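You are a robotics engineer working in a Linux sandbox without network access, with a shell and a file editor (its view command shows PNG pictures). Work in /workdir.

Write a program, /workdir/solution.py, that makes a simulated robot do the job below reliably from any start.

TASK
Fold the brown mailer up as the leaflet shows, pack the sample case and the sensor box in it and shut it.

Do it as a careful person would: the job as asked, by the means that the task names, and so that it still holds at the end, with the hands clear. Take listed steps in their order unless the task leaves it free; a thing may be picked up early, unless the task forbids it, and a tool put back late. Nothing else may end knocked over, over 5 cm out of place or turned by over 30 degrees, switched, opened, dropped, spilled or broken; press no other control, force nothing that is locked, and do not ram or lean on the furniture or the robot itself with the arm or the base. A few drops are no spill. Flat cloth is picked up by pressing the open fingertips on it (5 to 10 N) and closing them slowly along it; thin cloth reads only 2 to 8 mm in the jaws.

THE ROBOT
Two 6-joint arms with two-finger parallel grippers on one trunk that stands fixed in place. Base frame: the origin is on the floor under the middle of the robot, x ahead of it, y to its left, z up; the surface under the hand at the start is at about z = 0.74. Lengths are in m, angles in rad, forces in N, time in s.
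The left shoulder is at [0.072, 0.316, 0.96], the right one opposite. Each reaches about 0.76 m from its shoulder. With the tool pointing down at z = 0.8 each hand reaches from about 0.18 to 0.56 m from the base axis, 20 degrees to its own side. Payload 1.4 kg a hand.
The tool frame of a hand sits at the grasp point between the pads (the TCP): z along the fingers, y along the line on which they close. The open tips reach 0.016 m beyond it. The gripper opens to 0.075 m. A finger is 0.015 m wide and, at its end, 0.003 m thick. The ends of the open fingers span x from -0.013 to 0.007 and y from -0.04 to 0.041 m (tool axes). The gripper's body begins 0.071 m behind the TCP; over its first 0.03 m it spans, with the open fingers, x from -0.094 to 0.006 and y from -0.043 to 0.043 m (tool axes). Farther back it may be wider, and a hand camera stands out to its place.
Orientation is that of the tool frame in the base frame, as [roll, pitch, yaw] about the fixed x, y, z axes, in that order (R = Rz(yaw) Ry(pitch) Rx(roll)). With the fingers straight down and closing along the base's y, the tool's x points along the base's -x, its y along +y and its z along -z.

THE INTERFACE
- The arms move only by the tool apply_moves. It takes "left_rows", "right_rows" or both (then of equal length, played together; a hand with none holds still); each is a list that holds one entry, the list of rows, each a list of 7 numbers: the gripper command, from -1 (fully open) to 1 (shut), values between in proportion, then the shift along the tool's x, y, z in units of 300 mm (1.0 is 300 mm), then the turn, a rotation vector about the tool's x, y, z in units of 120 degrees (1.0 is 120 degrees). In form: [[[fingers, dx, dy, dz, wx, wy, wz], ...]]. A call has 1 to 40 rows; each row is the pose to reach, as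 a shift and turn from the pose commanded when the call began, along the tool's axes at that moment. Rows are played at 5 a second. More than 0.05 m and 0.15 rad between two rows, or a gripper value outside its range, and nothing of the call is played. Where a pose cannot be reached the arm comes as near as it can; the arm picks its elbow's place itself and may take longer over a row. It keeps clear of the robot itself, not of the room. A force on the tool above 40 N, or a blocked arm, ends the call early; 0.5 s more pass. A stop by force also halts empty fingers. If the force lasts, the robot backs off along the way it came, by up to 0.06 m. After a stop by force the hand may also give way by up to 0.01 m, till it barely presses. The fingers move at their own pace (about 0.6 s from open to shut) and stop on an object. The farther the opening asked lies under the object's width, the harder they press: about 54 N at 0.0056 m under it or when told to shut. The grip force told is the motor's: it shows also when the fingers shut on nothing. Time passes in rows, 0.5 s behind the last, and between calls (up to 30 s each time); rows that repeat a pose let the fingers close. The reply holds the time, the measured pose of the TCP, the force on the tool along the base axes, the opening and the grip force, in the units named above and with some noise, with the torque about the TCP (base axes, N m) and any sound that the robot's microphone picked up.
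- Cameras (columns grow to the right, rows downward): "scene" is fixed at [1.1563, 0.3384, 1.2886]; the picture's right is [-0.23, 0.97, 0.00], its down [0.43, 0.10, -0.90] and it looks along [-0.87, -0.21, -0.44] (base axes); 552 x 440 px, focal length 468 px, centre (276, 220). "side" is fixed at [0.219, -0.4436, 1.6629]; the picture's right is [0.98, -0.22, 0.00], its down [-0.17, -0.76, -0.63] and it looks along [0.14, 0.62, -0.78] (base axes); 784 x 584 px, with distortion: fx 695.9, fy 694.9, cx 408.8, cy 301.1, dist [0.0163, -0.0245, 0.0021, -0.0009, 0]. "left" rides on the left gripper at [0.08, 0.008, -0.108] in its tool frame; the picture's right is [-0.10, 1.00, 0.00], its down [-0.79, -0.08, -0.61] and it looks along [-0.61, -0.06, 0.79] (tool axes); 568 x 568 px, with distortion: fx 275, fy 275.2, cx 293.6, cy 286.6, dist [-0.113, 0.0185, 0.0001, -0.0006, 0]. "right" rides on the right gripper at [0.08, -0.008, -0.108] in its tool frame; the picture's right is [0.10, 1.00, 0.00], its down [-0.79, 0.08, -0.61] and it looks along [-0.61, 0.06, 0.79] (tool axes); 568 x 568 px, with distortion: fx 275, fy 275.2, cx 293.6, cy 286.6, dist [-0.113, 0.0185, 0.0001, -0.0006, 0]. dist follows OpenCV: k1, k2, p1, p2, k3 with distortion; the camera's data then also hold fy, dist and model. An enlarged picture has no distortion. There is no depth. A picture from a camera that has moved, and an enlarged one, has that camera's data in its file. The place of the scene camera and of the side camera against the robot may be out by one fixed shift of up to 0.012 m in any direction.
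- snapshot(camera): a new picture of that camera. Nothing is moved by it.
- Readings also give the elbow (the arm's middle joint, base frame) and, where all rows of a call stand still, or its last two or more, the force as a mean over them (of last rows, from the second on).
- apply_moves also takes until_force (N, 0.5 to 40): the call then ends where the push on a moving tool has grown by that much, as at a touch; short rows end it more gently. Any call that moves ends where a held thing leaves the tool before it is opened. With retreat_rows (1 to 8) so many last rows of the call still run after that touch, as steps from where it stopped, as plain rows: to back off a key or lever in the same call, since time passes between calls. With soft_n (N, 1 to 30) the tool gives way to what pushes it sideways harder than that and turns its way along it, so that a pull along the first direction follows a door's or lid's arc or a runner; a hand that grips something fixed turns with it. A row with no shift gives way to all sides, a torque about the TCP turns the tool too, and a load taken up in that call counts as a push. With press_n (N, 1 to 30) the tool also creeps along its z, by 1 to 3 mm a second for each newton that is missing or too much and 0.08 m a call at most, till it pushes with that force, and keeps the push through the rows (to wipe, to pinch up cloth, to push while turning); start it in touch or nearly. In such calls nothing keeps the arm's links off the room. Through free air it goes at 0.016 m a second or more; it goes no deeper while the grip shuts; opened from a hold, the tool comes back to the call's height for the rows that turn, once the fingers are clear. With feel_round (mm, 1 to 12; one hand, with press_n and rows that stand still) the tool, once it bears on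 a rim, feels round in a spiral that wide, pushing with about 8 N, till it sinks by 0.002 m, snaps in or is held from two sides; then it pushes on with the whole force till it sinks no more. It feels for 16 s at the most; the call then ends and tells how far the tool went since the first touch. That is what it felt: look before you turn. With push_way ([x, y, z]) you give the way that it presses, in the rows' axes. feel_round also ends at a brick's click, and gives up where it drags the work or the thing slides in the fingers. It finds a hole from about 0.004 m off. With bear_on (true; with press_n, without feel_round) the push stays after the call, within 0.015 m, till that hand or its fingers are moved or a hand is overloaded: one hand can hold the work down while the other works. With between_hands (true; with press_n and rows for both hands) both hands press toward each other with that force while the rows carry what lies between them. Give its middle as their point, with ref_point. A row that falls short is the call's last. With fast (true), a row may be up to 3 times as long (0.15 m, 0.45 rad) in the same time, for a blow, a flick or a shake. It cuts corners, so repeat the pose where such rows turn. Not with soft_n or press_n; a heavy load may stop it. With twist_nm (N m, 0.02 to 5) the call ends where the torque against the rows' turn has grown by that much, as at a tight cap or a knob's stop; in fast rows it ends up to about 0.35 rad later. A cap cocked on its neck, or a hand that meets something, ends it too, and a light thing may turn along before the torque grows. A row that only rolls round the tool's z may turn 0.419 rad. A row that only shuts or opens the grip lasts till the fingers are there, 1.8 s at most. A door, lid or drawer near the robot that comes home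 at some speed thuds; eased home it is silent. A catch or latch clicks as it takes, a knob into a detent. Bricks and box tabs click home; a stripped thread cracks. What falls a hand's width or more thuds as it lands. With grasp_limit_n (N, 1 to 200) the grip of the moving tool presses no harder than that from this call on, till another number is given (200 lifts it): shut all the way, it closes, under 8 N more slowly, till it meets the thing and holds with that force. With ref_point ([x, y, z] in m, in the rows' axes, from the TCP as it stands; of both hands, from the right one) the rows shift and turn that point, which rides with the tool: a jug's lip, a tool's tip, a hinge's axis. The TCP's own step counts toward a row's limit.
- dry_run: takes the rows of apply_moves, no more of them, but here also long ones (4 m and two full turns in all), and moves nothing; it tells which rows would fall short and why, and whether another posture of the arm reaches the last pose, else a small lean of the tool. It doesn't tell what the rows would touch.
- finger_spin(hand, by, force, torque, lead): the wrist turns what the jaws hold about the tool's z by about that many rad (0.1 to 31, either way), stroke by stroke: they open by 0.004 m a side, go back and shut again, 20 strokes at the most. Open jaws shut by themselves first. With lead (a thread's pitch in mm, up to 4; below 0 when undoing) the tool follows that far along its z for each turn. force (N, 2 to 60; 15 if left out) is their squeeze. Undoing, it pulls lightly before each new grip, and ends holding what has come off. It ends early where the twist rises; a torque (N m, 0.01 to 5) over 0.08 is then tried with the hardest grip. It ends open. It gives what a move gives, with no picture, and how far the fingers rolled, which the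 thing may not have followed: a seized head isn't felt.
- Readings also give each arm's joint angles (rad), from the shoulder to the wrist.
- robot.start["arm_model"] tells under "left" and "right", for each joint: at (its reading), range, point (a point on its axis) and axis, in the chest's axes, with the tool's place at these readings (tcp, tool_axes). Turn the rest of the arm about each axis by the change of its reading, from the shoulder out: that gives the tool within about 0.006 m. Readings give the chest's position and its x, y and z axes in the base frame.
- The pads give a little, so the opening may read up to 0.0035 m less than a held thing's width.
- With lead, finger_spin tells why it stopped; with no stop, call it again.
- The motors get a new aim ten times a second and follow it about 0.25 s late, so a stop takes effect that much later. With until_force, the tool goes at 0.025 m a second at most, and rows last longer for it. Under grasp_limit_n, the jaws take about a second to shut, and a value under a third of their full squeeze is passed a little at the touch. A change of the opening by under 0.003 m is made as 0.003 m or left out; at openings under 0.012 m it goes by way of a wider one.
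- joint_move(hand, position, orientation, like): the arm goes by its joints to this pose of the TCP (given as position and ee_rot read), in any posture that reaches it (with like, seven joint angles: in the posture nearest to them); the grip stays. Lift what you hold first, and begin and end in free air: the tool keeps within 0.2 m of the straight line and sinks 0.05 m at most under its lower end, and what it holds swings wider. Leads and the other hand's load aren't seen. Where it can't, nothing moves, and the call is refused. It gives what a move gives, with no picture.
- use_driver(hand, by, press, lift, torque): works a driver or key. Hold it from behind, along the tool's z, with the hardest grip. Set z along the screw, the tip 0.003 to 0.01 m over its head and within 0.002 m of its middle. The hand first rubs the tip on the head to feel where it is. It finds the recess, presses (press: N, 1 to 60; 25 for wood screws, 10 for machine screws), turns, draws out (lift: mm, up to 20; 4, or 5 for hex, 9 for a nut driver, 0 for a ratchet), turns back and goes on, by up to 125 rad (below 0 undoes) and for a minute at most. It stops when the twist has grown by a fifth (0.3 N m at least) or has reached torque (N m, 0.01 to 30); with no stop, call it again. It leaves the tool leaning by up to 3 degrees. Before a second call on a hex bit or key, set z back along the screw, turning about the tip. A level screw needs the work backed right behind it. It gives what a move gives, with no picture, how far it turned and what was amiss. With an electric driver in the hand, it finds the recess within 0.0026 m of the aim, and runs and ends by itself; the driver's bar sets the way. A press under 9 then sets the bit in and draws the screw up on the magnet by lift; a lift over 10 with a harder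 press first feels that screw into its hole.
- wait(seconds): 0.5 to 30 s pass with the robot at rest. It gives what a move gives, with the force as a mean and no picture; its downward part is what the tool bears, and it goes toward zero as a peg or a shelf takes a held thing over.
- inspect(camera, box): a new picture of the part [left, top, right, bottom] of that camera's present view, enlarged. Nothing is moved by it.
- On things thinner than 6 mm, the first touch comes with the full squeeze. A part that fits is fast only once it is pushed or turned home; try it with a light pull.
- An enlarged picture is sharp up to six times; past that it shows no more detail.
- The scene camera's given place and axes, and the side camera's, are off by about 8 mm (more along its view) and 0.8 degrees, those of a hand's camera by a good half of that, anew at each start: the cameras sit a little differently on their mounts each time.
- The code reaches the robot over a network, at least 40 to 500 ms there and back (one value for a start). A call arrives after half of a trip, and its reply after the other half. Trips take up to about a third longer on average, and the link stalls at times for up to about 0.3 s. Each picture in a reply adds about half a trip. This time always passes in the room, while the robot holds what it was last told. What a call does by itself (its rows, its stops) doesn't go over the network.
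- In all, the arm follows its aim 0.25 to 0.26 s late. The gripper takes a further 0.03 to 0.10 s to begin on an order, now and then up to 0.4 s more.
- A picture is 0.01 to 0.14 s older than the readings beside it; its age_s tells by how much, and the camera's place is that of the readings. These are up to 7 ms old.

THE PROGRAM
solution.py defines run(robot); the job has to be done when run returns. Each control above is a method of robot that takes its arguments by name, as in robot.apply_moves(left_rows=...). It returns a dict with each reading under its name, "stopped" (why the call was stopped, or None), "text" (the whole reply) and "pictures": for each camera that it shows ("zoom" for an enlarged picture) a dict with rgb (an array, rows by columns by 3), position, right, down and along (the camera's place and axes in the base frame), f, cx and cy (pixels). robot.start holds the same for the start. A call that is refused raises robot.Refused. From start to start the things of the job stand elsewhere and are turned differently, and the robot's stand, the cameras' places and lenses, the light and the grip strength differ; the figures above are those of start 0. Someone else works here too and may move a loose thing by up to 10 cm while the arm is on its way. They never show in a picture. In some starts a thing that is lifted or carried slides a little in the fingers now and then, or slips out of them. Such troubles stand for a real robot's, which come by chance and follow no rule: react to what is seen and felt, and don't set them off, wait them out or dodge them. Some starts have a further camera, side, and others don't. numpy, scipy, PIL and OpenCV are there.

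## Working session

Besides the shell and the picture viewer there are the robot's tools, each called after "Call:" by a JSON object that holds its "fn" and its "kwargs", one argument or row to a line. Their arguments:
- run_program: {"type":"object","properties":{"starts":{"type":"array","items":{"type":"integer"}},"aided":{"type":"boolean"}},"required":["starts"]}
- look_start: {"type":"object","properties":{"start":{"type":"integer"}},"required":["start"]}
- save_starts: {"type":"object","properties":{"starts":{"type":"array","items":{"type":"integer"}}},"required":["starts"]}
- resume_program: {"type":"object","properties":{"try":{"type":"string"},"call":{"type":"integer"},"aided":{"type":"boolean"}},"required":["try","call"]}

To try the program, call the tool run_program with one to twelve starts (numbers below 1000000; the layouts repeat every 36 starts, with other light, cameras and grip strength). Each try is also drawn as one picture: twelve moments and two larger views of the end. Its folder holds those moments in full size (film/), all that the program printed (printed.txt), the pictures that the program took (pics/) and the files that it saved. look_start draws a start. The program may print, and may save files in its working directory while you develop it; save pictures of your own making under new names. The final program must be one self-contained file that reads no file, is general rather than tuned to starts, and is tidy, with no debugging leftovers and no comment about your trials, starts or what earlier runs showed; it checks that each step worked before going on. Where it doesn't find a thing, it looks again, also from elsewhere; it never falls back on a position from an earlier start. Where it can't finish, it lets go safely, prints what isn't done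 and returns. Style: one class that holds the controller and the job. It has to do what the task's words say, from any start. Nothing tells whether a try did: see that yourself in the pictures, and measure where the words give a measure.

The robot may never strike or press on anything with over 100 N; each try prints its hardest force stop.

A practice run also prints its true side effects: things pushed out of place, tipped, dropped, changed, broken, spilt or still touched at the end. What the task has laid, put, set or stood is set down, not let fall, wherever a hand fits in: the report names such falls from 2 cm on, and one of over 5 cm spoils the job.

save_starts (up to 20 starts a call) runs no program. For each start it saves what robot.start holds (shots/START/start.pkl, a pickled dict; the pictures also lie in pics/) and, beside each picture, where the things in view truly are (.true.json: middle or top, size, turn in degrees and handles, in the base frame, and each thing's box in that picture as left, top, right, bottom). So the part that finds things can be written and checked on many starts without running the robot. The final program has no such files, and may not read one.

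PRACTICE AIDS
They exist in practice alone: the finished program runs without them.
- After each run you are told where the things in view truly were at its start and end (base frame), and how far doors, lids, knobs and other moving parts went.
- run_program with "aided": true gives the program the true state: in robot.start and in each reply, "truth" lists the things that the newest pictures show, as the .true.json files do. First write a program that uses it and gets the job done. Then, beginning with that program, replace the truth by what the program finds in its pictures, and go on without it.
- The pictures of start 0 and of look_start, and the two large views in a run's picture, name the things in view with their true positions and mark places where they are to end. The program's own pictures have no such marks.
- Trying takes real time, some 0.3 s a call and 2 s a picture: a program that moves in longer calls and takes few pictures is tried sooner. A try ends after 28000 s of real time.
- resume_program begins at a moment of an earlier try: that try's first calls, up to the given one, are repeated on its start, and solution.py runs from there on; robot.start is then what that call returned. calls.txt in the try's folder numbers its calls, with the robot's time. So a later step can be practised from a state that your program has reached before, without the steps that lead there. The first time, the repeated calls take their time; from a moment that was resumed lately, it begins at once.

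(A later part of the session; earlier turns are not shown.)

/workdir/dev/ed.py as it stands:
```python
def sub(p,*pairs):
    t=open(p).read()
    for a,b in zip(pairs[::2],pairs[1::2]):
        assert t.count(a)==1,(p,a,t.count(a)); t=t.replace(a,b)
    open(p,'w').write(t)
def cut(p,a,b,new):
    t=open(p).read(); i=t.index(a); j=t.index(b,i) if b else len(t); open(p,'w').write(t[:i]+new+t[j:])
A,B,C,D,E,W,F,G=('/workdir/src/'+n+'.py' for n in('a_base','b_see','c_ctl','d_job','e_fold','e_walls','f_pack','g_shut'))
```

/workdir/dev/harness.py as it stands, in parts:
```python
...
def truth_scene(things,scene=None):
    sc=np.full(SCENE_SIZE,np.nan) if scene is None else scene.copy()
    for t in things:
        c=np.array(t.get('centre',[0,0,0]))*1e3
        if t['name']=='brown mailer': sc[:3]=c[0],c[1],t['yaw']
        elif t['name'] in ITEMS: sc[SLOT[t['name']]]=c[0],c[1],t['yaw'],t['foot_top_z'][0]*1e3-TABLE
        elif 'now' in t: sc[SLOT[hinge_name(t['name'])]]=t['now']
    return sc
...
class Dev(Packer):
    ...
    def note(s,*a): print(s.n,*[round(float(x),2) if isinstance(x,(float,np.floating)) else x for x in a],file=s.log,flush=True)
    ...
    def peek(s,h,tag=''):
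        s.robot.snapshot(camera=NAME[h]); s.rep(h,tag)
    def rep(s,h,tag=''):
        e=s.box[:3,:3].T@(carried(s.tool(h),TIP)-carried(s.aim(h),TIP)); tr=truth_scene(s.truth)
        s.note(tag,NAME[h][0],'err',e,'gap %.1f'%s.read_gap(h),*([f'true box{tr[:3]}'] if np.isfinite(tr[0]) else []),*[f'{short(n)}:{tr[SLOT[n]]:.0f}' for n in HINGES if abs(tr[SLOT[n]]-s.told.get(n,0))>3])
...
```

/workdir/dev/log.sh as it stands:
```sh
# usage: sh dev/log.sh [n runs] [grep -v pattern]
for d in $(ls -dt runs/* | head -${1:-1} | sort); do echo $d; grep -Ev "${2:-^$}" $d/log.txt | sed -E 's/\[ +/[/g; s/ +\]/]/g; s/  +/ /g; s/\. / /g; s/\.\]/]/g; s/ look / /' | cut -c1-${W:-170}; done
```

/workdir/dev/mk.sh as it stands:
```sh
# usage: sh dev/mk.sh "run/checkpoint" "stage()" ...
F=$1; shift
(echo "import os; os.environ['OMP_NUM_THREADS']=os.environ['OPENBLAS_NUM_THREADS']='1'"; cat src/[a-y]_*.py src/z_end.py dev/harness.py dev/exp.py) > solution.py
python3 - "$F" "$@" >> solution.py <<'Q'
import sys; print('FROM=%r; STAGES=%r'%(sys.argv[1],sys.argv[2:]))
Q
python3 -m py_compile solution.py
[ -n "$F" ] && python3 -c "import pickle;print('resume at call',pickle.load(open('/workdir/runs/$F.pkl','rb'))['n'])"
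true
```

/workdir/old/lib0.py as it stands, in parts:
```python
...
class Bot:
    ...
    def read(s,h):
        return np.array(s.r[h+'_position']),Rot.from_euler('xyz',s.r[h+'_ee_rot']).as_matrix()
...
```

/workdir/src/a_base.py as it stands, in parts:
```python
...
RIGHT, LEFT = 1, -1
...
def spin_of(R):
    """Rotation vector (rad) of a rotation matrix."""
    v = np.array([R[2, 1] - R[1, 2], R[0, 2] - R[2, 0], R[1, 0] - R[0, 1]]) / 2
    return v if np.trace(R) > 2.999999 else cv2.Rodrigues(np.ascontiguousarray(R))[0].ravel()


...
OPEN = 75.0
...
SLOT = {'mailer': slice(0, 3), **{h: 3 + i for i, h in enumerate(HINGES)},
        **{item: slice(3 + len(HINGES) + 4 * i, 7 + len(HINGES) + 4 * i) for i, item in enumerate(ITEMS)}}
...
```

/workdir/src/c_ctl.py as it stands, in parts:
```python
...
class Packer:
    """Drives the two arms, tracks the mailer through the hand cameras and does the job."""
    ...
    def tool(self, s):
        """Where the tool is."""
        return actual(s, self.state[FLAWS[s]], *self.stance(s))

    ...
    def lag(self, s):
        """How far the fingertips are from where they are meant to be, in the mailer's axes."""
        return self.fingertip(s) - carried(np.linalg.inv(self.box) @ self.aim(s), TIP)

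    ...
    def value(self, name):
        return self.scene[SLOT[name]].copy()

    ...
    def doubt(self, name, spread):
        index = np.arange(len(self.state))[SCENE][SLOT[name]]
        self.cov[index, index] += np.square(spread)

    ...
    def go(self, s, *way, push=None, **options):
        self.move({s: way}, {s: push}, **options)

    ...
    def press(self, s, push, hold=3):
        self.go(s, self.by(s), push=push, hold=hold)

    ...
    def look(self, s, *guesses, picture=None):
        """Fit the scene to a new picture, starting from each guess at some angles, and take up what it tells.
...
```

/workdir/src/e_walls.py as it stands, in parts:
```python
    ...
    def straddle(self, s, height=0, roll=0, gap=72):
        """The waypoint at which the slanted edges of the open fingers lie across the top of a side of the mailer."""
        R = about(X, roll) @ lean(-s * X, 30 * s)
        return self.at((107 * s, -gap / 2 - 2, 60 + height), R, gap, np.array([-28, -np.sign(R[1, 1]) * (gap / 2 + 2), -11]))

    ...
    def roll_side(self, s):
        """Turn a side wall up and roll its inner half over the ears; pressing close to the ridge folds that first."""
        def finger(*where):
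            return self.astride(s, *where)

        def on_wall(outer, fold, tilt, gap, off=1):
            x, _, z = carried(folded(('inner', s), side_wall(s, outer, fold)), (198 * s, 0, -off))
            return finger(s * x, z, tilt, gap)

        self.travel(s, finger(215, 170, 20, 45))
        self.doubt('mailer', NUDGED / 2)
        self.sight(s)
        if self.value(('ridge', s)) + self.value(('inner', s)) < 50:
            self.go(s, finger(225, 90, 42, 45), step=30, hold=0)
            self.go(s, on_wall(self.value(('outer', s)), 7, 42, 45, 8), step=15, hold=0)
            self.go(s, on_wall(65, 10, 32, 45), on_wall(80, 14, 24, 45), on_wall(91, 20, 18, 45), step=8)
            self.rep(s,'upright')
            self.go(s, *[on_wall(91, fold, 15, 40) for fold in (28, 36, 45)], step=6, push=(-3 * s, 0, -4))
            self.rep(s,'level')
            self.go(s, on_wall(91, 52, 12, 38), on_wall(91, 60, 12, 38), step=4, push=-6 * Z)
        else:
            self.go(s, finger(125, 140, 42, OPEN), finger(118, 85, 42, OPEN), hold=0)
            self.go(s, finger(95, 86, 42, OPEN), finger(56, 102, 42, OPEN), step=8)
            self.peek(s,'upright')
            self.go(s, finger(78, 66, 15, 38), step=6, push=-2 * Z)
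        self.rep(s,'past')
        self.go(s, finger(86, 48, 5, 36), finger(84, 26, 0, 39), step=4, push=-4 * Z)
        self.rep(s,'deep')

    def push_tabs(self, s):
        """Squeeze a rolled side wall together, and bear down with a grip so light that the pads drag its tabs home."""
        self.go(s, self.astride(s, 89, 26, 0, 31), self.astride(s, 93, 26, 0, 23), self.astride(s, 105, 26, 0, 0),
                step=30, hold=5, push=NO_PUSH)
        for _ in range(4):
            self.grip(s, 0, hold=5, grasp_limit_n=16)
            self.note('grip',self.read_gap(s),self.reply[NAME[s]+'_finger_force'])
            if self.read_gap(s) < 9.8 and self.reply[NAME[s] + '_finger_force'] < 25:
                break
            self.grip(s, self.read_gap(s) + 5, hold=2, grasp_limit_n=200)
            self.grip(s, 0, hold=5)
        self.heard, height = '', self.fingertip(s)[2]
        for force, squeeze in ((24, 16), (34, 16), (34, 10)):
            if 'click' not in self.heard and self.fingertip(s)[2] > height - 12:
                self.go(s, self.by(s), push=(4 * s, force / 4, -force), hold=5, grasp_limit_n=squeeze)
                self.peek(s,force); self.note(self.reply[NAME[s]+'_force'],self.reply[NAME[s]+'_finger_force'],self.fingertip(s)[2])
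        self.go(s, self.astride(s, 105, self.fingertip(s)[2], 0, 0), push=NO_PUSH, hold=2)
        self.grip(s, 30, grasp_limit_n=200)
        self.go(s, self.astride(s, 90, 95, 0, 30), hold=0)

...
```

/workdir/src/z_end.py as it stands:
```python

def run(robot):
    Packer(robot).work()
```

```bash
cd /workdir; sed -n '/^def pinchpose/,$p' old/st.py
```

```text
def pinchpose(b,n,ang,p,beta,flip,gap=0,up=0):
    R,t=place(n,ang); c,s=np.cos(np.radians(beta)),np.sin(np.radians(beta)); z=R@[c,s,0]
    return b.P(R@[p[0],p[1],1.5]+t-up*z,frame(z,flip*R@[-s,c,0]),gap)
TRAY=dict(fw=90,bw=90,lfe=90,lbe=90,rfe=90,rbe=90,low=90,lwt=90,liw=90,row=90,rwt=90,riw=90)
def pack(b,s,p,yaw,w,front,th):
    h=HAND[s]
    def W(z,gap):
        x=Rz(np.radians(yaw))@[1,0,0]; x=x*np.sign(x@([0.06,0.3*SIDE[h],0]-np.r_[p,0])); R=frame(-UP,x); return (np.r_[p,0.74+z/1e3]-0.016*R[:,2],R,1-2*gap/75)
    b.go(h,[W(100,75),W(30,75)],step=0.04); b.go(h,[W(6,75)],step=0.008); b.go(h,[W(6,0)],hold=6,kw=dict(grasp_limit_n=12)); b.rep(h,'grasp')
    R=lean([s,0,0],0,-th); sy=np.sign(R[1,1]); D=lambda z,gap,dy=0:b.P([8*s,front+dy,z],R,gap,(0,-sy*w/2,22))
    b.check=('base',); b.go(h,[W(130,0),D(125,0,-25),D(80,0,-5),D(25,0)],step=0.02); b.fix(h,(1,1,0)); b.go(h,[D(4,0)],step=0.004,F=[0,0,-1]); b.snap(h); b.rep(h,'down')
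    b.go(h,[D(4,w+7)],hold=4,F=[0,0,0],kw=dict(grasp_limit_n=200)); b.go(h,[D(50,w+7,-8),D(110,w+7,-25)],step=0.01); b.cam(h); b.check=()
def nudge(b,s,y0,y1):
    h=HAND[s]; R=lean([s,0,0],0,-18); D=lambda y,z:b.P([8*s,y,z],R,0); b.check=('base',)
    b.go(h,[D(y0-10,90),D(y0+5,50),D(y0+12,11)],hold=2,step=0.012); b.go(h,[D(y1+7,11)],step=0.004); b.rep(h,'nudged'); b.go(h,[D(y1+12,40),D(y1-10,130)]); b.cam(h); b.check=()
def packall(b):
    letgo(b,1); letgo(b,-1); park(b,1); pack(b,-1,[0.397,0.453],1,56,-27,11); nudge(b,-1,29,2); park(b,-1); pack(b,1,[0.356,-0.441],1,45,16,20); park(b,1)
def flapcrease(b,A=80):
    h='right'; P=lambda f,gap=0,up=0:pinchpose(b,'flap',dict(TRAY,flap=f),(25,261+36),232,1,gap,up); b.check=('flap',)
    b.go(h,[P(0,50,60)],step=0.03); b.go(h,[P(0,50)],step=0.012); b.go(h,[P(0)],hold=4); b.snap(h); b.rep(h,'pinch')
    b.go(h,[P(f) for f in np.linspace(0,A,9)[1:]],step=0.008); b.see([0,30,150]); b.rep(h,'top')
    b.go(h,[P(f) for f in np.linspace(A,42,4)[1:]],step=0.01); b.go(h,[P(42,50)],hold=3); b.go(h,[P(42,50,50)]); b.see([0,30,150]); b.check=()
    if FAKE: b.ang['flap']=40
def both(b,f,**k):
    ways={HAND[s]:f(s) for s in(1,-1)}
    if b.check:
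        for h,way in ways.items():
            for w in b.path0(h,way):
                bad={n:round(d) for n,d in allgaps(b,h,w,b.ang).items() if d<2 and n not in b.check}
                if bad: b.say('TOUCH',h,b.n+1,bad); break
    b.mv(**ways,**k)
def wingcrease(b,A=105):
    P=lambda s,f,gap=0,up=0:pinchpose(b,LET[s]+'lw',dict(TRAY,rlw=f,llw=f),(s*130,131+80),270-s*70,s,gap,up); b.check=('rlw','llw')
    both(b,lambda s:[P(s,0,50,55)],step=0.03); both(b,lambda s:[P(s,0,50)],step=0.012); both(b,lambda s:[P(s,0)],hold=4); b.rep('left'); b.rep('right')
    c=b.cb,b.Rb=np.array([0.35,0,0.74]),Rz(-np.pi/2); both(b,lambda s:[P(s,0)],step=0.008,hold=2); b.see([0,30,120]); b.cb,b.Rb=c
    for s in(1,-1):
        h=HAND[s]; b.go(h,[P(s,f) for f in np.linspace(0,A,10)[1:]],step=0.008); b.see([0,30,120]); b.rep(h); b.cb,b.Rb=c; b.go(h,[P(s,f) for f in np.linspace(A,50,5)[1:]],step=0.012)
    both(b,lambda s:[P(s,52,36)],hold=3); both(b,lambda s:[P(s,52,36,45)]); b.see([0,30,120]); b.check=()
    if FAKE: b.ang.update(rlw=53,llw=53)
def cornerpose(b,s,psi,phi,out=0,u=88,w=36,gap=44,gam=50):
    R,t=place('lid',dict(bw=90,lid=phi)); p,g=np.radians([psi,gam]); d=np.array([-0.89*s,0,0.46]); U=np.array([0,1.,0])
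    T=frame(R@(np.cos(g)*d-np.sin(g)*U),R@(np.cos(g)*U+np.sin(g)*d)); sy=np.sign(T[:,1]@R[:,2])
    return b.P(R@([s*(97+w*np.cos(p)+1.5),131.4+u,1.5+w*np.sin(p)]-out*d)+t,T,gap,(6,sy*(gap/2+1),16))
def lower(b,A=62):
    b.check=('rlw','llw','lid'); c=b.cb,b.Rb
    def C(s,*a,**k): b.cb,b.Rb=c; return cornerpose(b,s,*a,**k)
    both(b,lambda s:[b.P([s*215,-20,190],lean(Rz(-s*0.9)@NAT,s*40,-10),44),C(s,50,0,40)],step=0.03); both(b,lambda s:[C(s,p,0,u=97) for p in(50,65,80,92,100)],step=0.006,F={'left':b.Rb@[2,0,0],'right':b.Rb@[-2,0,0]}); b.see([0,30,120]); b.rep('left'); b.rep('right')
    b.check=(); both(b,lambda s:[C(s,98,p,u=97-p/3) for p in(10,20,30)],step=0.006); b.see([0,30,120]); b.rep('left'); b.rep('right')
    both(b,lambda s:[C(s,94,p,u=88+(p-30)/4) for p in(40,50,A)],step=0.006); b.see([0,30,120]); b.rep('left'); b.rep('right')
    both(b,lambda s:[C(s,90,50,8,u=96),b.rel(HAND[s],[s*70,10,60])],F={h:[0,0,0] for h in SIDE}); b.see([0,30,120])
    if FAKE: b.ang.update(rlw=90,llw=90,lid=40)
def tuckpose(b,al,phi,th,off=0,r=36,x=-25):
    return b.P(on('flap',dict(bw=90,lid=phi,flap=al),[x,261.3+r,-off-1.5]),lean([1,0,0],32,-th),0)
def tuck(b):
    h='left'; R=lean(NAT,-38,0); b.check=('table',); b.go(h,[b.P([-170,100,120],R,0),b.P([-110,92,60],R,0),b.P([-55,88,15],R,0)]); b.go(h,[b.P([-55,75,3],R,0)],step=0.004); b.go(h,[(None,)],F=[0,0,-8],hold=3); b.rep(h,'stop')
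    h='right'; a0,p0=b.ang['flap'],b.ang['lid']; T=lambda *a,**k:tuckpose(b,*a,**k); b.check=('flap',)
    b.go(h,[T(a0,p0,10,50),T(a0,p0,10,12)]); b.check=()
    b.go(h,[T(a0+(114-a0)*k,p0+(54-p0)*min(1,2*k),10+25*k) for k in np.linspace(0,1,8)],step=0.006,F=[0,3,-1]); b.see([0,0,80]); b.rep(h,'bent')
    b.go(h,[T(114,p,35) for p in(60,66,71)],step=0.005); b.see([0,0,80]); b.rep(h,'in')
    R=lean([1,0,0],20,-10); b.go(h,[b.rel(h,[0,-22,8]),b.P([0,-70,135],R,0),b.P([0,-48,125],R,0)],F=[0,0,0]); b.see([0,0,80])
    b.go(h,[b.P([0,-45,105],R,0),b.P([0,-52,68],R,0)],step=0.006,F=[0,0,-4]); b.go(h,[(None,)],F=[0,0,-12],hold=4); b.rep(h,'pressed')
    free(b,1); free(b,-1); b.see([0,0,60]); b.cam('right')
def wingpose(b,s,f,l=0,gap=0,up=0,dn=37,u=84,w=47):
    return pinchpose(b,LET[s]+'lw',dict(TRAY,rlw=f,llw=f,lid=l),(s*(97+w),131.4+u),270-s*(90-dn-max(0,l-31)),s,gap,up)
def wings(b,X=0.41,A=94,L=35):
    P=lambda *a:wingpose(b,*a); b.check=('rlw','llw')
    both(b,lambda s:[P(s,0,0,50,45)],step=0.03); both(b,lambda s:[P(s,0,0,50)],step=0.012); both(b,lambda s:[P(s,0)],hold=4); b.check=()
    c=b.cb,b.Rb=np.array([X,0,0.74]),Rz(-np.pi/2); both(b,lambda s:[P(s,f) for f in np.linspace(0,A,10)],step=0.008); b.see([0,30,120]); b.cb,b.Rb=c
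    both(b,lambda s:[P(s,A,l) for l in np.linspace(0,L,6)[1:]],step=0.006,F={h:[0,0,-2] for h in SIDE}); b.see([0,30,120]); b.rep('left'); b.rep('right'); b.cb,b.Rb=c
    h='right'; b.go(h,[P(1,A-3,L,14)],hold=4,F=[0,0,0],kw=dict(grasp_limit_n=200)); b.go(h,[P(1,A-5,L-3,14,36)]); b.see([0,30,120])
    if FAKE: b.ang.update(lid=36,rlw=88,llw=95)
def takeover(b,L=62):
    h='right'; p0,a0=b.ang['lid'],b.ang['flap']; c=b.cb,b.Rb; T=lambda ph,off=0:tuckpose(b,a0+3,ph,5,off,r=17,x=-10); b.check=('flap',)
    b.go(h,[b.rel(h,[50,0,70],0),T(p0,45),T(p0,10)]); b.check=(); b.go(h,[T(p0+1)],step=0.004,F=[0,0,-4],hold=2); b.see([0,30,120]); b.rep(h,f'on {onflap(b).round()}'); b.cb,b.Rb=c
    b.go('left',[wingpose(b,-1,92,p0,16)],hold=4,F=[0,0,0],kw=dict(grasp_limit_n=200)); b.go('left',[wingpose(b,-1,90,p0-3,16,36)]); b.go('left',[b.rel('left',[-70,0,15])]); b.see([0,30,120]); b.cb,b.Rb=c
    b.go(h,[T(p) for p in np.linspace(p0,L,6)[1:]],step=0.006,F=[0,0,-2]); b.see([0,30,120]); b.rep(h,f'on {onflap(b).round()}')
    b.go(h,[b.rel(h,[0,0,60])],F=[0,0,0]); b.cam(h)
    if FAKE: b.ang['lid']=36
def onflap(b,h='right'):
    p,R=b.true(h); Rf,t=place('flap',dict(bw=90,lid=b.ang['lid'],flap=b.ang['flap'])); return Rf.T@(b.Rb.T@(p+0.016*R[:,2]-b.cb)*1e3-t)-[0,261.3,0]
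def bend(b,r=40,x=-56):
    h='left'; R=lean(NAT,-40,0); b.go(h,[b.P([-200,50,110],R,0),b.P([-140,105,60],R,0),b.P([-48,92,15],R,0)]); b.go(h,[b.P([-48,74,3],R,0)],step=0.004); b.go(h,[(None,)],F=[0,0,-14],hold=3)
    h='right'; a0,p0=b.ang['flap'],b.ang['lid']; T=lambda al,ph,th,off=0:tuckpose(b,al,ph,th,off,r,x)
    b.go(h,[T(a0,p0,15,40),T(a0,p0,15,6)],step=0.012)
    for al,ph,th,f in[(a0+22,p0+4,18,1.5),(95,p0+7,24,2.5),(120,p0+4,26,3)]:
        t=np.radians(ph+al-90); b.go(h,[T(al,ph,th)],step=0.004,F=[0,f*np.sin(t),-f*np.cos(t)],hold=2); b.cam(h); b.rep(h,f'{al} {ph} on {onflap(b).round()}')
    b.go(h,[T(95,p0+6,24),T(70,p0+4,20),T(66,p0,20,20)],F=[0,0,0],step=0.008)
    h='left'; b.go(h,[(None,)],F=[0,0,0],hold=2); b.go(h,[b.P([-60,95,25],R,0),b.P([-140,105,70],R,0)]); b.cam('right')
    if FAKE: b.ang['flap']=66
def tuck(b,x=-5,u=65):
    a0,p0=b.ang['flap'],b.ang['lid']; c=b.cb,b.Rb; Rl=lean([-0.5,-0.87,0],-30,0); Lp=lambda ph,off=0,u=u:b.P(on('lid',dict(bw=90,lid=ph),[x-10,131.4+u,-off-3]),Rl,0); T=lambda al,ph,th,r=42,off=0:tuckpose(b,al,ph,th,off,r,x)
    b.go('right',[T(a0,p0,20,off=20),T(a0,p0,20,off=4)],step=0.012); b.go('left',[b.P([-110,95,150],Rl,0),Lp(p0,35),Lp(p0,4)]); b.cam('right'); b.rep('left'); b.rep('right',f'on {onflap(b).round()}')
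    for al,ph,th,r,f,g in[(92,p0+6,24,40,1.5,1),(116,p0+12,30,40,3,3),(120,58,30,40,3.5,4),(118,66,30,36,3.5,4),(113,73,30,27,3.5,4)]:
        t=np.radians(ph+al-90); p=np.radians(ph); b.cb,b.Rb=c
        b.mv(left=[Lp(ph)],right=[T(al,ph,th,r)],step=0.004,hold=2,F=dict(right=b.Rb@[0,f*np.sin(t),-f*np.cos(t)],left=b.Rb@[0,-g*np.cos(p),-g*np.sin(p)]))
        b.cam('right'); b.rep('right',f'{al} {ph} on {onflap(b).round()} left {b.err("left").round()} {b.force("left").round(1)}')
    b.go('right',[b.rel('right',[0,-30,0]),b.rel('right',[60,-40,50])],F=[0,0,0],step=0.012); b.see([0,0,80])
    b.go('left',[Lp(82),Lp(90)],step=0.004,F=[0,0,-12],hold=3); b.see([0,0,80]); b.rep('left','pressed'); free(b,-1); b.see([0,0,60]); b.cam('right'); b.scene([0,0,40],80)
def flapcrease(b,A=84,T=20,beta=240,x=45,back=0):
    h='right'; a0=b.ang.get('flap',0); c=b.cb,b.Rb
    def P(f,gap=0,up=0,dy=0):
        b.cb,b.Rb=c; p=pinchpose(b,'flap',dict(TRAY,flap=f),(x,261+38),beta,1,gap,up); return (p[0]+b.Rb@[0,dy/1e3,0],)+p[1:]
    b.check=('flap',); b.go(h,[P(a0,50,50)],step=0.03); b.go(h,[P(a0,50)],step=0.012); b.go(h,[P(a0)],hold=4); b.check=()
    b.go(h,[P(f,dy=back*(f-a0)/(A-a0)) for f in np.linspace(a0,A,9)[1:]],step=0.008,F=[0,0,-4]); b.see([0,30,150]); b.rep(h,'top')
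    if T: b.n+=1; b.robot.wait(seconds=T); b.see([0,30,150])
    b.go(h,[P(f) for f in np.linspace(A,48,4)[1:]],step=0.01,F=[0,0,0]); b.go(h,[P(48,50)],hold=3); b.go(h,[P(48,50,50)]); b.see([0,30,150]); b.n+=1; b.robot.wait(seconds=10); b.see([0,30,150])
    if FAKE: b.ang['flap']=40
```

```bash
cd /workdir; ls runs | tail -20; W=170 sh dev/log.sh 1 | head -70
```

```text
070_start34
071_start34
072_start34
073_start34
074_start34
075_start34
076_start34
077_start34
078_start34
079_start34
080_start34
081_start34
082_start34
083_start34
084_start34
085_start34
086_start34
087_start34
088_start34
089_start34
runs/089_start34
251 == jm()
251 [-7.9, -4.2, 27.6] [0.9 -0.7 -0.9 0.4 -1.1 0.2]
252 set() 1.0 clock: 551.9 | left_position: [0.3622, 0.0738, 0.7974] | left_ee_rot: [3.054, -0.484, -1.538] | left_force: [-7.2, -3.0, 28.2] | left_moment: [0.93, -0.74, 
252 [-7.2, -3.0, 28.2] [3.4 -1.2 -0.4 0.4 -0.5 0.2]
252 CHECKPOINT jm t 551.9 real 1 cpu 0
252 == roll_right()
254 r 0.82 d[0.3 0.2 -0.3] box[370.6 -6.9 -91.4] e[4.6 -0.9 -0.4] lo=45!39(-)
257 upright r err [9.8 -0.1 0.3] gap 44.8 true box[366 -6 -91] ro:90 rr:14 ri:10 rw:-4 lo:39
258 level r err [8.5 0.9 1] gap 39.6 true box[366 -6 -91] ro:90 rr:67 ri:15 lo:39
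259 past r err [8.9 1.3 8.5] gap 39.6 true box[366 -6 -91] ro:90 rr:70 ri:25 lo:39
260 deep r err [-5 -4.6 -5.7] gap 39.2 true box[366 -6 -91] front:91 ro:90 rr:71 ri:86 lo:39
262 grip 8.8 20.5
264 24 r err [1.1 -6 -8.1] gap 8.8 true box[366 -6 -91] front:91 ro:90 rr:68 ri:112 lo:39
264 [-3.6, 6.6, 22.1] 20.8 17.91
266 34 r err [3 -6.4 -18] gap 9.2 true box[366 -6 -91] front:91 ro:90 rr:69 ri:112 lo:39
266 [-5.9, 7.0, 24.3] 19.3 8.05
274 seat r err [-7.2 -6.6 4] gap 63.8 true box[367 -5 -91] front:91 ro:47 rr:36 ri:85 lo:39
274 [1.7, 0.3, 30.0]
277 r 0.74 d[0.2 0.2 -0.2] box[370.3 -6.9 -91.4] e[3.3 -1.9 -0.4] ro=46(-) rr=53!38(-) ri=54!66(0.9) lo=45!39(-)
279 r 0.84 d[0.2 1.3 -0.1] box[370.2 -6.7 -91.7] e[3.2 -1.7 -0.7] front=92(0.9) rr=46!38(1.0) ri=57!66(0.9) lo=44!39(0.8)
282 upright r err [8.8 1.6 -5.7] gap 75.0 true box[367 -5 -91] ro:76 rr:38 ri:66 lo:39
283 past r err [1.3 -0.9 -3.3] gap 38.0 true box[367 -5 -91] ro:84 ri:74 lo:39
284 deep r err [-2.6 -6.6 -6] gap 39.6 true box[367 -5 -91] ro:89 rr:53 ri:107 lo:39
286 grip 8.6 20.8
288 24 r err [-0.1 -6.8 -8.2] gap 8.6 true box[367 -5 -91] ro:90 rr:60 ri:120 lo:39
288 [-5.0, 8.2, 19.5] 20.8 17.77
290 34 r err [1.8 -8.3 -17] gap 9.0 true box[367 -5 -91] ro:90 rr:62 ri:118 lo:39
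290 [-4.0, 7.4, 24.8] 19.2 8.99
292 34 r err [1.9 -7.7 -23.1] gap 9.0 true box[367 -5 -91] ro:90 rr:63 ri:117 lo:39
292 [-4.5, 7.7, 20.2] 11.9 2.89
300 seat r err [-6.3 -5.9 4.3] gap 64.0 true box[367 -5 -91] ro:49 rr:33 ri:87 lo:39
300 [1.5, 0.6, 29.4]
303 r 0.84 d[0.2 0 -0.2] box[370.1 -6.6 -91.7] e[3.1 -1.6 -0.7] rr=54!36(1.0) ri=56!71(0.9) lo=44!39(-)
305 r 0.86 d[0.9 0.4 -0.1] box[370.5 -5.8 -91.8] e[3.5 -0.8 -0.8] rr=47!36(1.0) ri=59!71(0.9) lo=42!39(1.0)
308 upright r err [9 0.6 -5.8] gap 75.0 true box[367 -5 -91] ro:77 rr:38 ri:71 lo:39
309 past r err [1.3 -2 -3.8] gap 38.0 true box[367 -4 -92] ro:83 rr:42 ri:77 lo:39
310 deep r err [-0.1 -6.2 -7.1] gap 38.8 true box[367 -4 -92] ro:89 rr:51 ri:111 lo:39
312 grip 8.6 20.2
314 24 r err [0.2 -7 -8.6] gap 8.6 true box[367 -4 -92] ro:90 rr:60 ri:119 lo:39
314 [-3.6, 7.3, 19.5] 17.8 17.42
316 34 r err [2.3 -8.4 -19.1] gap 9.0 true box[367 -4 -92] ro:90 rr:63 ri:117 lo:39
316 [-4.9, 6.9, 21.7] 17.0 6.87
324 seat r err [-6.4 -3.8 4.4] gap 64.0 true box[368 -4 -92] rr:33 ri:88 lo:39
324 [2.2, 0.4, 30.3]
327 r 0.77 d[-0 0.1 -0.1] box[370.2 -5.9 -91.8] e[2.2 -1.9 0.2] rr=54!35(1.0) ri=55!72(0.9) lo=43!39(-)
327 Traceback (most recent call last):
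 File "solution.py", line 1763, in run
 b.note('==',st); eval('b.'+st); b.save(''.join(c for c in st if c.isalnum() or c in '-_'))
 ~~~~^^^^^^^^^
 File "<string>", line 1, in <module>
 File "solution.py", line 1671, in roll_right
 self.latch(RIGHT)
 ~~~~~~~~~~^^^^^^^
 File "solution.py", line 1658, in latch
 raise RuntimeError(f'the {NAME[s]} side wall does not stay locked')
RuntimeError: the right side wall does not stay locked
```

```bash
cd /workdir; cat > dev/exp.py <<'E'

def true(self,*names):
    tr=truth_scene(self.truth); return [round(float(tr[SLOT[n]]),1) for n in names]
def rolls(self):
    for roll in (0,2,3,4,5,6,7,8,6,4,2,0):
        self.go(LEFT,self.straddle(LEFT,0,roll),push=-24*Z,hold=3)
        self.doubt('back',2); Packer.look(self,RIGHT)
        d=np.degrees(spin_of((np.linalg.inv(self.box)@self.tool(LEFT))[:3,:3]@(np.linalg.inv(self.box)@self.straddle(LEFT)[0])[:3,:3].T))
        self.note(roll,d,true(self,'front','back','lid',('back ear',-1)),'est',self.value('front'),self.value('back'),self.value('lid'),self.lag(LEFT))
Dev.rolls=rolls
E
sh dev/mk.sh 074_start34/stand_walls "rolls()"
```

```text
resume at call 251
```

Call:
{"fn": "resume_program", "kwargs": {
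  "try": "074_start34",
  "call": 251,
  "aided": true
}}

```text
start 34: the program ran to its end; ended at 574 s after 24 calls; force stops 0; side effects: mailer left side is still touched; mailer left front ear is still touched; mailer left back ear is still touched; picture: runs/090_start34/film.png
truly, at the start (base frame, m): brown mailer middle [0.372, 0.141, 0.741], turned -177.0 degrees; sample case middle [0.402, 0.397, 0.749], turned -155.0 degrees; brown mailer inside top [0.372, 0.137, 0.743], turned -177.0 degrees; sensor box middle [0.594, -0.283, 0.75], turned 33.0 degrees; brown mailer front wall middle [0.366, 0.24, 0.741], turned to 0.0 degrees (shut 90.0, open 0.0); brown mailer right front ear middle [0.231, 0.231, 0.741], turned to -0.0 degrees (shut 90.0, open 0.0); brown mailer right outer wall middle [0.231, 0.133, 0.741], turned to -0.0 degrees (shut 90.0, open 0.0); brown mailer right wall top middle [0.195, 0.131, 0.741], turned to -0.0 degrees (shut 90.0, open 0.0); brown mailer left front ear middle [0.501, 0.246, 0.741], turned to -0.0 degrees (shut 90.0, open 0.0); brown mailer back wall middle [0.377, 0.042, 0.741], turned to -0.0 degrees (shut 90.0, open 0.0); brown mailer left outer wall middle [0.513, 0.149, 0.741], turned to 0.0 degrees (shut 90.0, open 0.0); brown mailer right inner wall middle [0.16, 0.129, 0.741], turned to -0.0 degrees (shut 90.0, open 0.0); brown mailer right back ear middle [0.243, 0.036, 0.741], turned to 0.0 degrees (shut 90.0, open 0.0); brown mailer left wall top middle [0.548, 0.151, 0.741], turned to 0.0 degrees (shut 90.0, open 0.0); brown mailer left back ear middle [0.512, 0.051, 0.741], turned to 0.0 degrees (shut 90.0, open 0.0); brown mailer left inner wall middle [0.584, 0.153, 0.741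], turned to 0.0 degrees (shut 90.0, open 0.0)
truly, at the end (base frame, m): brown mailer middle [0.358, -0.003, 0.756], turned -94.0 degrees; sample case middle [0.402, 0.397, 0.749], turned -155.0 degrees; brown mailer inside top [0.362, -0.003, 0.757], turned -94.0 degrees; sensor box middle [0.455, -0.374, 0.75], turned 31.0 degrees; brown mailer left outer wall middle [0.369, 0.137, 0.742], turned to 7.7 degrees (shut 90.0, open 0.0); brown mailer left front ear middle [0.292, 0.138, 0.77], turned to 23.6 degrees (shut 90.0, open 0.0); brown mailer left wall top middle [0.372, 0.172, 0.742], turned to 0.5 degrees (shut 90.0, open 0.0); brown mailer left back ear middle [0.438, 0.115, 0.78], turned to 61.4 degrees (shut 90.0, open 0.0); brown mailer left inner wall middle [0.374, 0.208, 0.743], turned to 0.7 degrees (shut 90.0, open 0.0); brown mailer right front ear middle [0.285, -0.107, 0.812], turned to 68.1 degrees (shut 90.0, open 0.0); brown mailer right back ear middle [0.42, -0.119, 0.812], turned to 66.4 degrees (shut 90.0, open 0.0); brown mailer front wall middle [0.272, 0.007, 0.781], turned to 51.4 degrees (shut 90.0, open 0.0); brown mailer right outer wall middle [0.347, -0.142, 0.764], turned to -18.2 degrees (shut 90.0, open 0.0); brown mailer right wall top middle [0.344, -0.177, 0.757], turned to -1.2 degrees (shut 90.0, open 0.0); brown mailer back wall middle [0.448, -0.007, 0.778], turned to 43.3 degrees (shut 90.0, open 0.0); brown mailer right lid wing middle [0.511, -0.124, 0.861], turned to 0.1 degrees (shut 90.0, open 0.0)
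truly, parts that move: brown mailer front wall turns from 90 (shut) to 0 (open) degrees: 0 at the start, 0 to 92 on the way, 51.4 at the end; brown mailer right front ear turns from 90 (shut) to 0 (open) degrees: -0 at the start, -0 to 88.1 on the way, 68.1 at the end; brown mailer right outer wall turns from 90 (shut) to 0 (open) degrees: -0 at the start, -60.4 to 36.5 on the way, -18.2 at the end; brown mailer right wall top turns from 90 (shut) to 0 (open) degrees: -0 at the start, -2.3 to 1 on the way, -1.2 at the end; brown mailer left front ear turns from 90 (shut) to 0 (open) degrees: -0 at the start, -0 to 88.2 on the way, 23.6 at the end; brown mailer back wall turns from 90 (shut) to 0 (open) degrees: -0 at the start, -0 to 92 on the way, 43.3 at the end; brown mailer left outer wall turns from 90 (shut) to 0 (open) degrees: 0 at the start, 0 to 48.6 on the way, 7.7 at the end; brown mailer right inner wall turns from 90 (shut) to 0 (open) degrees: -0 at the start, -1.4 to 1.1 on the way, -1.4 at the end
```

```bash
cd /workdir; sh dev/log.sh 1
```

```text
runs/090_start34
251 == rolls()
253 0 [-0.3 1.1 0.3] [91.5, 92.0, -0.8, 95.8] est 92.21 91.26 -0.0 [5.7 -7.4 0.3]
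255 2 [0.4 0.8 0.2] [91.5, 91.8, -0.8, 96.0] est 92.14 91.13 -0.0 [7.5 -6.5 1.4]
257 3 [1.2 1.3 -0.6] [91.6, 90.1, nan, 91.3] est 92.18 93.19 -0.0 [-0.9 -5.3 1.6]
259 4 [2.1 1.3 4.1] [91.9, 85.0, -0.1, 80.3] est 92.21 85.02 -0.0 [-2.3 -2.6 1.5]
261 5 [-0.6 3.1 3.9] [92.0, 43.0, nan, 65.6] est 92.21 85.02 -0.0 [-15.8 -6.4 -8]
263 6 [-0.8 9.4 3.4] [65.5, 43.3, nan, 65.2] est 92.21 85.02 -0.0 [-31.9 -24.4 -37.3]
265 7 [-0.2 9.9 3.4] [65.0, 43.3, nan, 65.2] est 92.21 85.02 -0.0 [-33 -24.8 -38.5]
267 8 [0.8 10.2 3.2] [64.6, 43.3, nan, 65.2] est 92.21 85.02 -0.0 [-32.8 -25.3 -38.9]
269 6 [-2.5 10.3 3.3] [64.7, 43.3, nan, 65.2] est 92.21 85.02 -0.0 [-32.4 -25.3 -39.5]
271 4 [-4.2 10.2 3.4] [64.7, 43.3, nan, 65.2] est 92.21 85.02 -0.0 [-33 -25.7 -39.7]
273 2 [-5 10.4 2.6] [64.4, 43.3, nan, 65.2] est 92.21 85.02 -0.0 [-33 -25 -39.2]
275 0 [-5.2 10.3 0.6] [51.4, 43.3, nan, 61.5] est 92.21 85.02 -0.0 [-32.4 -24.5 -39.5]
275 CHECKPOINT rolls t 574.0 real 39 cpu 4
```

```bash
cd /workdir; python3 - <<'E'
exec(open('dev/ed.py').read())
cut(W,"            self.go(s, on_wall(65, 10, 32, 45)","    def push_tabs",'''            self.go(s, on_wall(65, 10, 42, 45), on_wall(80, 14, 45, 48), on_wall(91, 20, 48, 50), step=8)
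            self.rep(s,'upright')
            self.go(s, *[on_wall(91, fold, 55, 52) for fold in (28, 36, 45)], step=6, push=(-3 * s, 0, -4))
        else:
            self.go(s, finger(125, 140, 42, OPEN), finger(118, 85, 42, OPEN), hold=0)
            self.go(s, finger(95, 86, 42, OPEN), finger(56, 102, 42, OPEN), step=8)
            self.peek(s,'upright')
            self.go(s, finger(80, 70, 55, 56), step=6, push=(-3 * s, 0, -2))
        self.peek(s,'level')
        self.go(s, finger(86, 60, 58, 52), step=4, push=(-3 * s, 0, -5), hold=0)
        self.press(s, (-4 * s, 0, -18))
        self.peek(s,'ridge')
        self.go(s, finger(86, 57, 30, 44), finger(86, 48, 5, 36), step=5, push=(-s, 0, -5), hold=0)
        self.peek(s,'past')
        self.go(s, finger(84, 26, 0, 39), step=4, push=-4 * Z)
        self.rep(s,'deep')

''')
sub(W,"pressing close to the ridge folds that first.","a slanted finger presses the ridge down.")
E
cat > dev/exp.py <<'E'
E
sh dev/mk.sh 074_start34/stand_walls "roll_right()" "roll_left()"
```

```text
resume at call 251
```

Call:
{"fn": "resume_program", "kwargs": {
  "try": "074_start34",
  "call": 251,
  "aided": true
}}

```text
start 34: the program ran to its end; ended at 669 s after 65 calls; force stops 0; side effects: none; picture: runs/091_start34/film.png
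truly, at the start (base frame, m): brown mailer middle [0.372, 0.141, 0.741], turned -177.0 degrees; sample case middle [0.402, 0.397, 0.749], turned -155.0 degrees; brown mailer inside top [0.372, 0.137, 0.743], turned -177.0 degrees; sensor box middle [0.594, -0.283, 0.75], turned 33.0 degrees; brown mailer front wall middle [0.366, 0.24, 0.741], turned to 0.0 degrees (shut 90.0, open 0.0); brown mailer right front ear middle [0.231, 0.231, 0.741], turned to -0.0 degrees (shut 90.0, open 0.0); brown mailer right outer wall middle [0.231, 0.133, 0.741], turned to -0.0 degrees (shut 90.0, open 0.0); brown mailer right wall top middle [0.195, 0.131, 0.741], turned to -0.0 degrees (shut 90.0, open 0.0); brown mailer left front ear middle [0.501, 0.246, 0.741], turned to -0.0 degrees (shut 90.0, open 0.0); brown mailer back wall middle [0.377, 0.042, 0.741], turned to -0.0 degrees (shut 90.0, open 0.0); brown mailer left outer wall middle [0.513, 0.149, 0.741], turned to 0.0 degrees (shut 90.0, open 0.0); brown mailer right inner wall middle [0.16, 0.129, 0.741], turned to -0.0 degrees (shut 90.0, open 0.0); brown mailer right back ear middle [0.243, 0.036, 0.741], turned to 0.0 degrees (shut 90.0, open 0.0); brown mailer left wall top middle [0.548, 0.151, 0.741], turned to 0.0 degrees (shut 90.0, open 0.0); brown mailer left back ear middle [0.512, 0.051, 0.741], turned to 0.0 degrees (shut 90.0, open 0.0); brown mailer left inner wall middle [0.584, 0.153, 0.741], turned to 0.0 degrees (shut 90.0, open 0.0)
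truly, at the end (base frame, m): brown mailer middle [0.366, -0.005, 0.741], turned -91.0 degrees; sample case middle [0.402, 0.397, 0.749], turned -155.0 degrees; brown mailer inside top [0.37, -0.005, 0.743], turned -91.0 degrees; sensor box middle [0.455, -0.374, 0.75], turned 31.0 degrees; brown mailer right lid wing middle [0.433, -0.128, 0.873], turned to -1.3 degrees (shut 90.0, open 0.0); brown mailer left lid wing middle [0.438, 0.115, 0.873], turned to 0.3 degrees (shut 90.0, open 0.0); brown mailer right wall top middle [0.364, -0.11, 0.806], turned to 93.5 degrees (shut 90.0, open 0.0); brown mailer left wall top middle [0.369, 0.101, 0.806], turned to 93.1 degrees (shut 90.0, open 0.0); brown mailer right outer wall middle [0.364, -0.113, 0.774], turned to 89.6 degrees (shut 90.0, open 0.0); brown mailer right inner wall middle [0.364, -0.106, 0.774], turned to 85.8 degrees (shut 90.0, open 0.0); brown mailer right front ear middle [0.327, -0.109, 0.773], turned to 89.6 degrees (shut 90.0, open 0.0); brown mailer left outer wall middle [0.369, 0.104, 0.774], turned to 89.6 degrees (shut 90.0, open 0.0); brown mailer left front ear middle [0.332, 0.101, 0.773], turned to 89.6 degrees (shut 90.0, open 0.0); brown mailer left inner wall middle [0.369, 0.097, 0.774], turned to 86.3 degrees (shut 90.0, open 0.0); brown mailer right back ear middle [0.401, -0.111, 0.773], turned to 89.6 degrees (shut 90.0, open 0.0); brown mailer left back ear middle [0.406, 0.1, 0.773], turned to 89.6 degrees (shut 90.0, open 0.0)
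truly, parts that move: brown mailer front wall turns from 90 (shut) to 0 (open) degrees: 0 at the start, 0 to 92 on the way, 89.3 at the end; brown mailer right front ear turns from 90 (shut) to 0 (open) degrees: -0 at the start, -0 to 90 on the way, 89.6 at the end; brown mailer right outer wall turns from 90 (shut) to 0 (open) degrees: -0 at the start, -0 to 90.4 on the way, 89.6 at the end; brown mailer right wall top turns from 90 (shut) to 0 (open) degrees: -0 at the start, -0 to 95 on the way, 93.5 at the end; brown mailer left front ear turns from 90 (shut) to 0 (open) degrees: -0 at the start, -0 to 90.1 on the way, 89.6 at the end; brown mailer back wall turns from 90 (shut) to 0 (open) degrees: -0 at the start, -0 to 92 on the way, 89.3 at the end; brown mailer left outer wall turns from 90 (shut) to 0 (open) degrees: 0 at the start, 0 to 90.4 on the way, 89.6 at the end; brown mailer right inner wall turns from 90 (shut) to 0 (open) degrees: -0 at the start, -0 to 111.6 on the way, 85.8 at the end
```

```bash
cd /workdir; W=130 sh dev/log.sh 1 | head -50
```

```text
runs/091_start34
251 == roll_right()
253 r 0.83 d[0.1 0.4 -0.3] box[370.7 -7.1 -91.4] e[4.7 -1.1 -0.4] lo=46!39(-)
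256 upright r err [11.3 4 -4.6] gap 50.8 true box[366 -6 -91] ro:90 rr:14 ri:8 rw:-4 lo:39
258 level r err [0.5 3 1.9] gap 51.2 true box[366 -6 -91] ro:90 rr:66 ri:14 lo:39
259 TIGHT ['right'] {'body': 5}
261 ridge r err [0.4 0.1 -0] gap 52.0 true box[366 -6 -91] front:91 ro:90 rr:72 ri:49 lo:39
263 past r err [-6.4 0.3 -3.5] gap 35.8 true box[366 -6 -91] front:91 ro:88 rr:74 ri:66 lo:39
264 deep r err [-5.9 -4.1 -4.2] gap 38.8 true box[366 -6 -91] front:91 ro:88 rr:77 ri:80 lo:39
266 grip 8.8 20.4
268 24 r err [0.4 -5.5 -8.3] gap 9.0 true box[366 -5 -91] front:91 ro:90 rr:71 ri:109 lo:39
268 [-4.1, 6.0, 22.0] 18.4 17.71
270 34 r err [2 -5 -21.5] gap 9.2 true box[366 -5 -91] front:91 ro:90 rr:75 ri:105 lo:39
270 [-3.8, 8.2, 21.2] 17.5 4.47
277 > heard: click, click
278 seat r err [-2.8 -5.7 -2.4] gap 63.8 true box[366 -5 -91] front:91 ro:90 rr:95 ri:85 lo:39
278 [3.1, 0.2, 27.6]
281 r 0.73 d[-0 0.4 -0] box[370.4 -7 -91.4] e[4.4 -2 -0.4] ro=91(1.0) rr=89!95(0.7) ri=90(-) lo=46!39(-)
281 CHECKPOINT roll_right t 604.1 real 86 cpu 2
281 == roll_left()
285 seat r err [0.8 -4.6 -1.7] gap 63.8 true box[367 -5 -91] front:91 rr:95 ri:86 lo:39
285 [2.3, 0.3, 29.0]
289 l 0.66 d[-0.9 0.6 -0.1] box[370.4 -7.8 -91.1] e[3.4 -2.8 -0.1] front=92(0.6) flap=-3(0.7) rr=89!95(0.5) ri=90!86(0.7) lo=39(0.
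292 upright l err [-11 2.7 -4.4] gap 50.8 true box[367 -5 -91] rr:95 ri:86 lbe:90 lo:90 lr:15 li:9
294 level l err [-0.8 0.6 -2.9] gap 51.2 true box[367 -5 -91] rr:95 ri:85 lbe:90 lo:90 lr:80 li:9
297 ridge l err [0.9 -3 -3.9] gap 52.4 true box[367 -5 -91] rr:95 ri:85 lbe:90 lo:90 lr:100 li:21
299 past l err [9.2 3.2 -1.8] gap 35.8 true box[367 -5 -91] rr:95 ri:85 lbe:90 lo:90 lr:99 li:30
300 deep l err [7.7 1.9 -2.8] gap 39.0 true box[367 -5 -91] rr:95 ri:85 lbe:90 lo:90 lr:99 li:51
302 grip 9.0 20.3
303 > heard: click, click
304 24 l err [-2.6 2.3 -8.5] gap 9.4 true box[366 -5 -91] rr:95 ri:85 lbe:90 lo:90 lr:81 li:99
304 [-5.1, -3.3, 22.9] 18.6 17.51
311 seat l err [-0.2 -5.7 -0.4] gap 63.6 true box[366 -5 -91] rr:95 ri:85 lbe:90 lo:90 lr:94 li:86
311 [-5.7, 3.6, 32.1]
314 l 0.67 d[-0.2 1.2 -0.2] box[369.1 -7.8 -91.3] e[3.1 -2.8 -0.3] lid=-3(0.6) rr=90!95(0.3) ri=90!85(0.9) lbe=90(-) lo=91(-) lr=9
316 CHECKPOINT roll_left t 669.3 real 178 cpu 4
```

```bash
cd /workdir; cat tmp/t.py | head -30
```

```text
import pickle,sys
exec(open('/workdir/solution.py').read())
b=Dev.__new__(Dev); b.__dict__.update(pickle.load(open('/workdir/runs/086_start34/shut1.pkl','rb')))
for X_ in (365,375,385):
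  b.state[SCENE][:3]=X_,0,-90
  for y,l in ((-15,.3),(-12,.2),(-20,.2),(-28,.12)):
    out=[]
    for py in (0,4,8):
        R=frame((0,l,-1),TOWARD_ROBOT); w=b.at((105,y,24),R,9)
        st=b.strained(1,w,b.box[:3,:3]@np.array([0,py,-31.])); out.append(b.spare({1:[st]}))
    arm=balls(1,b.posture(1,w[0]),9); arm[:,:3]=carried(w[0]@np.linalg.inv(forward(1,b.posture(1,w[0]))[0]),arm[:,:3])
    print(X_,y,l,np.array(out),'lid %.0f'%from_things(arm,placed(b.scene))[BODIES.index('lid')],between(w[0],st[0])[:3])
```

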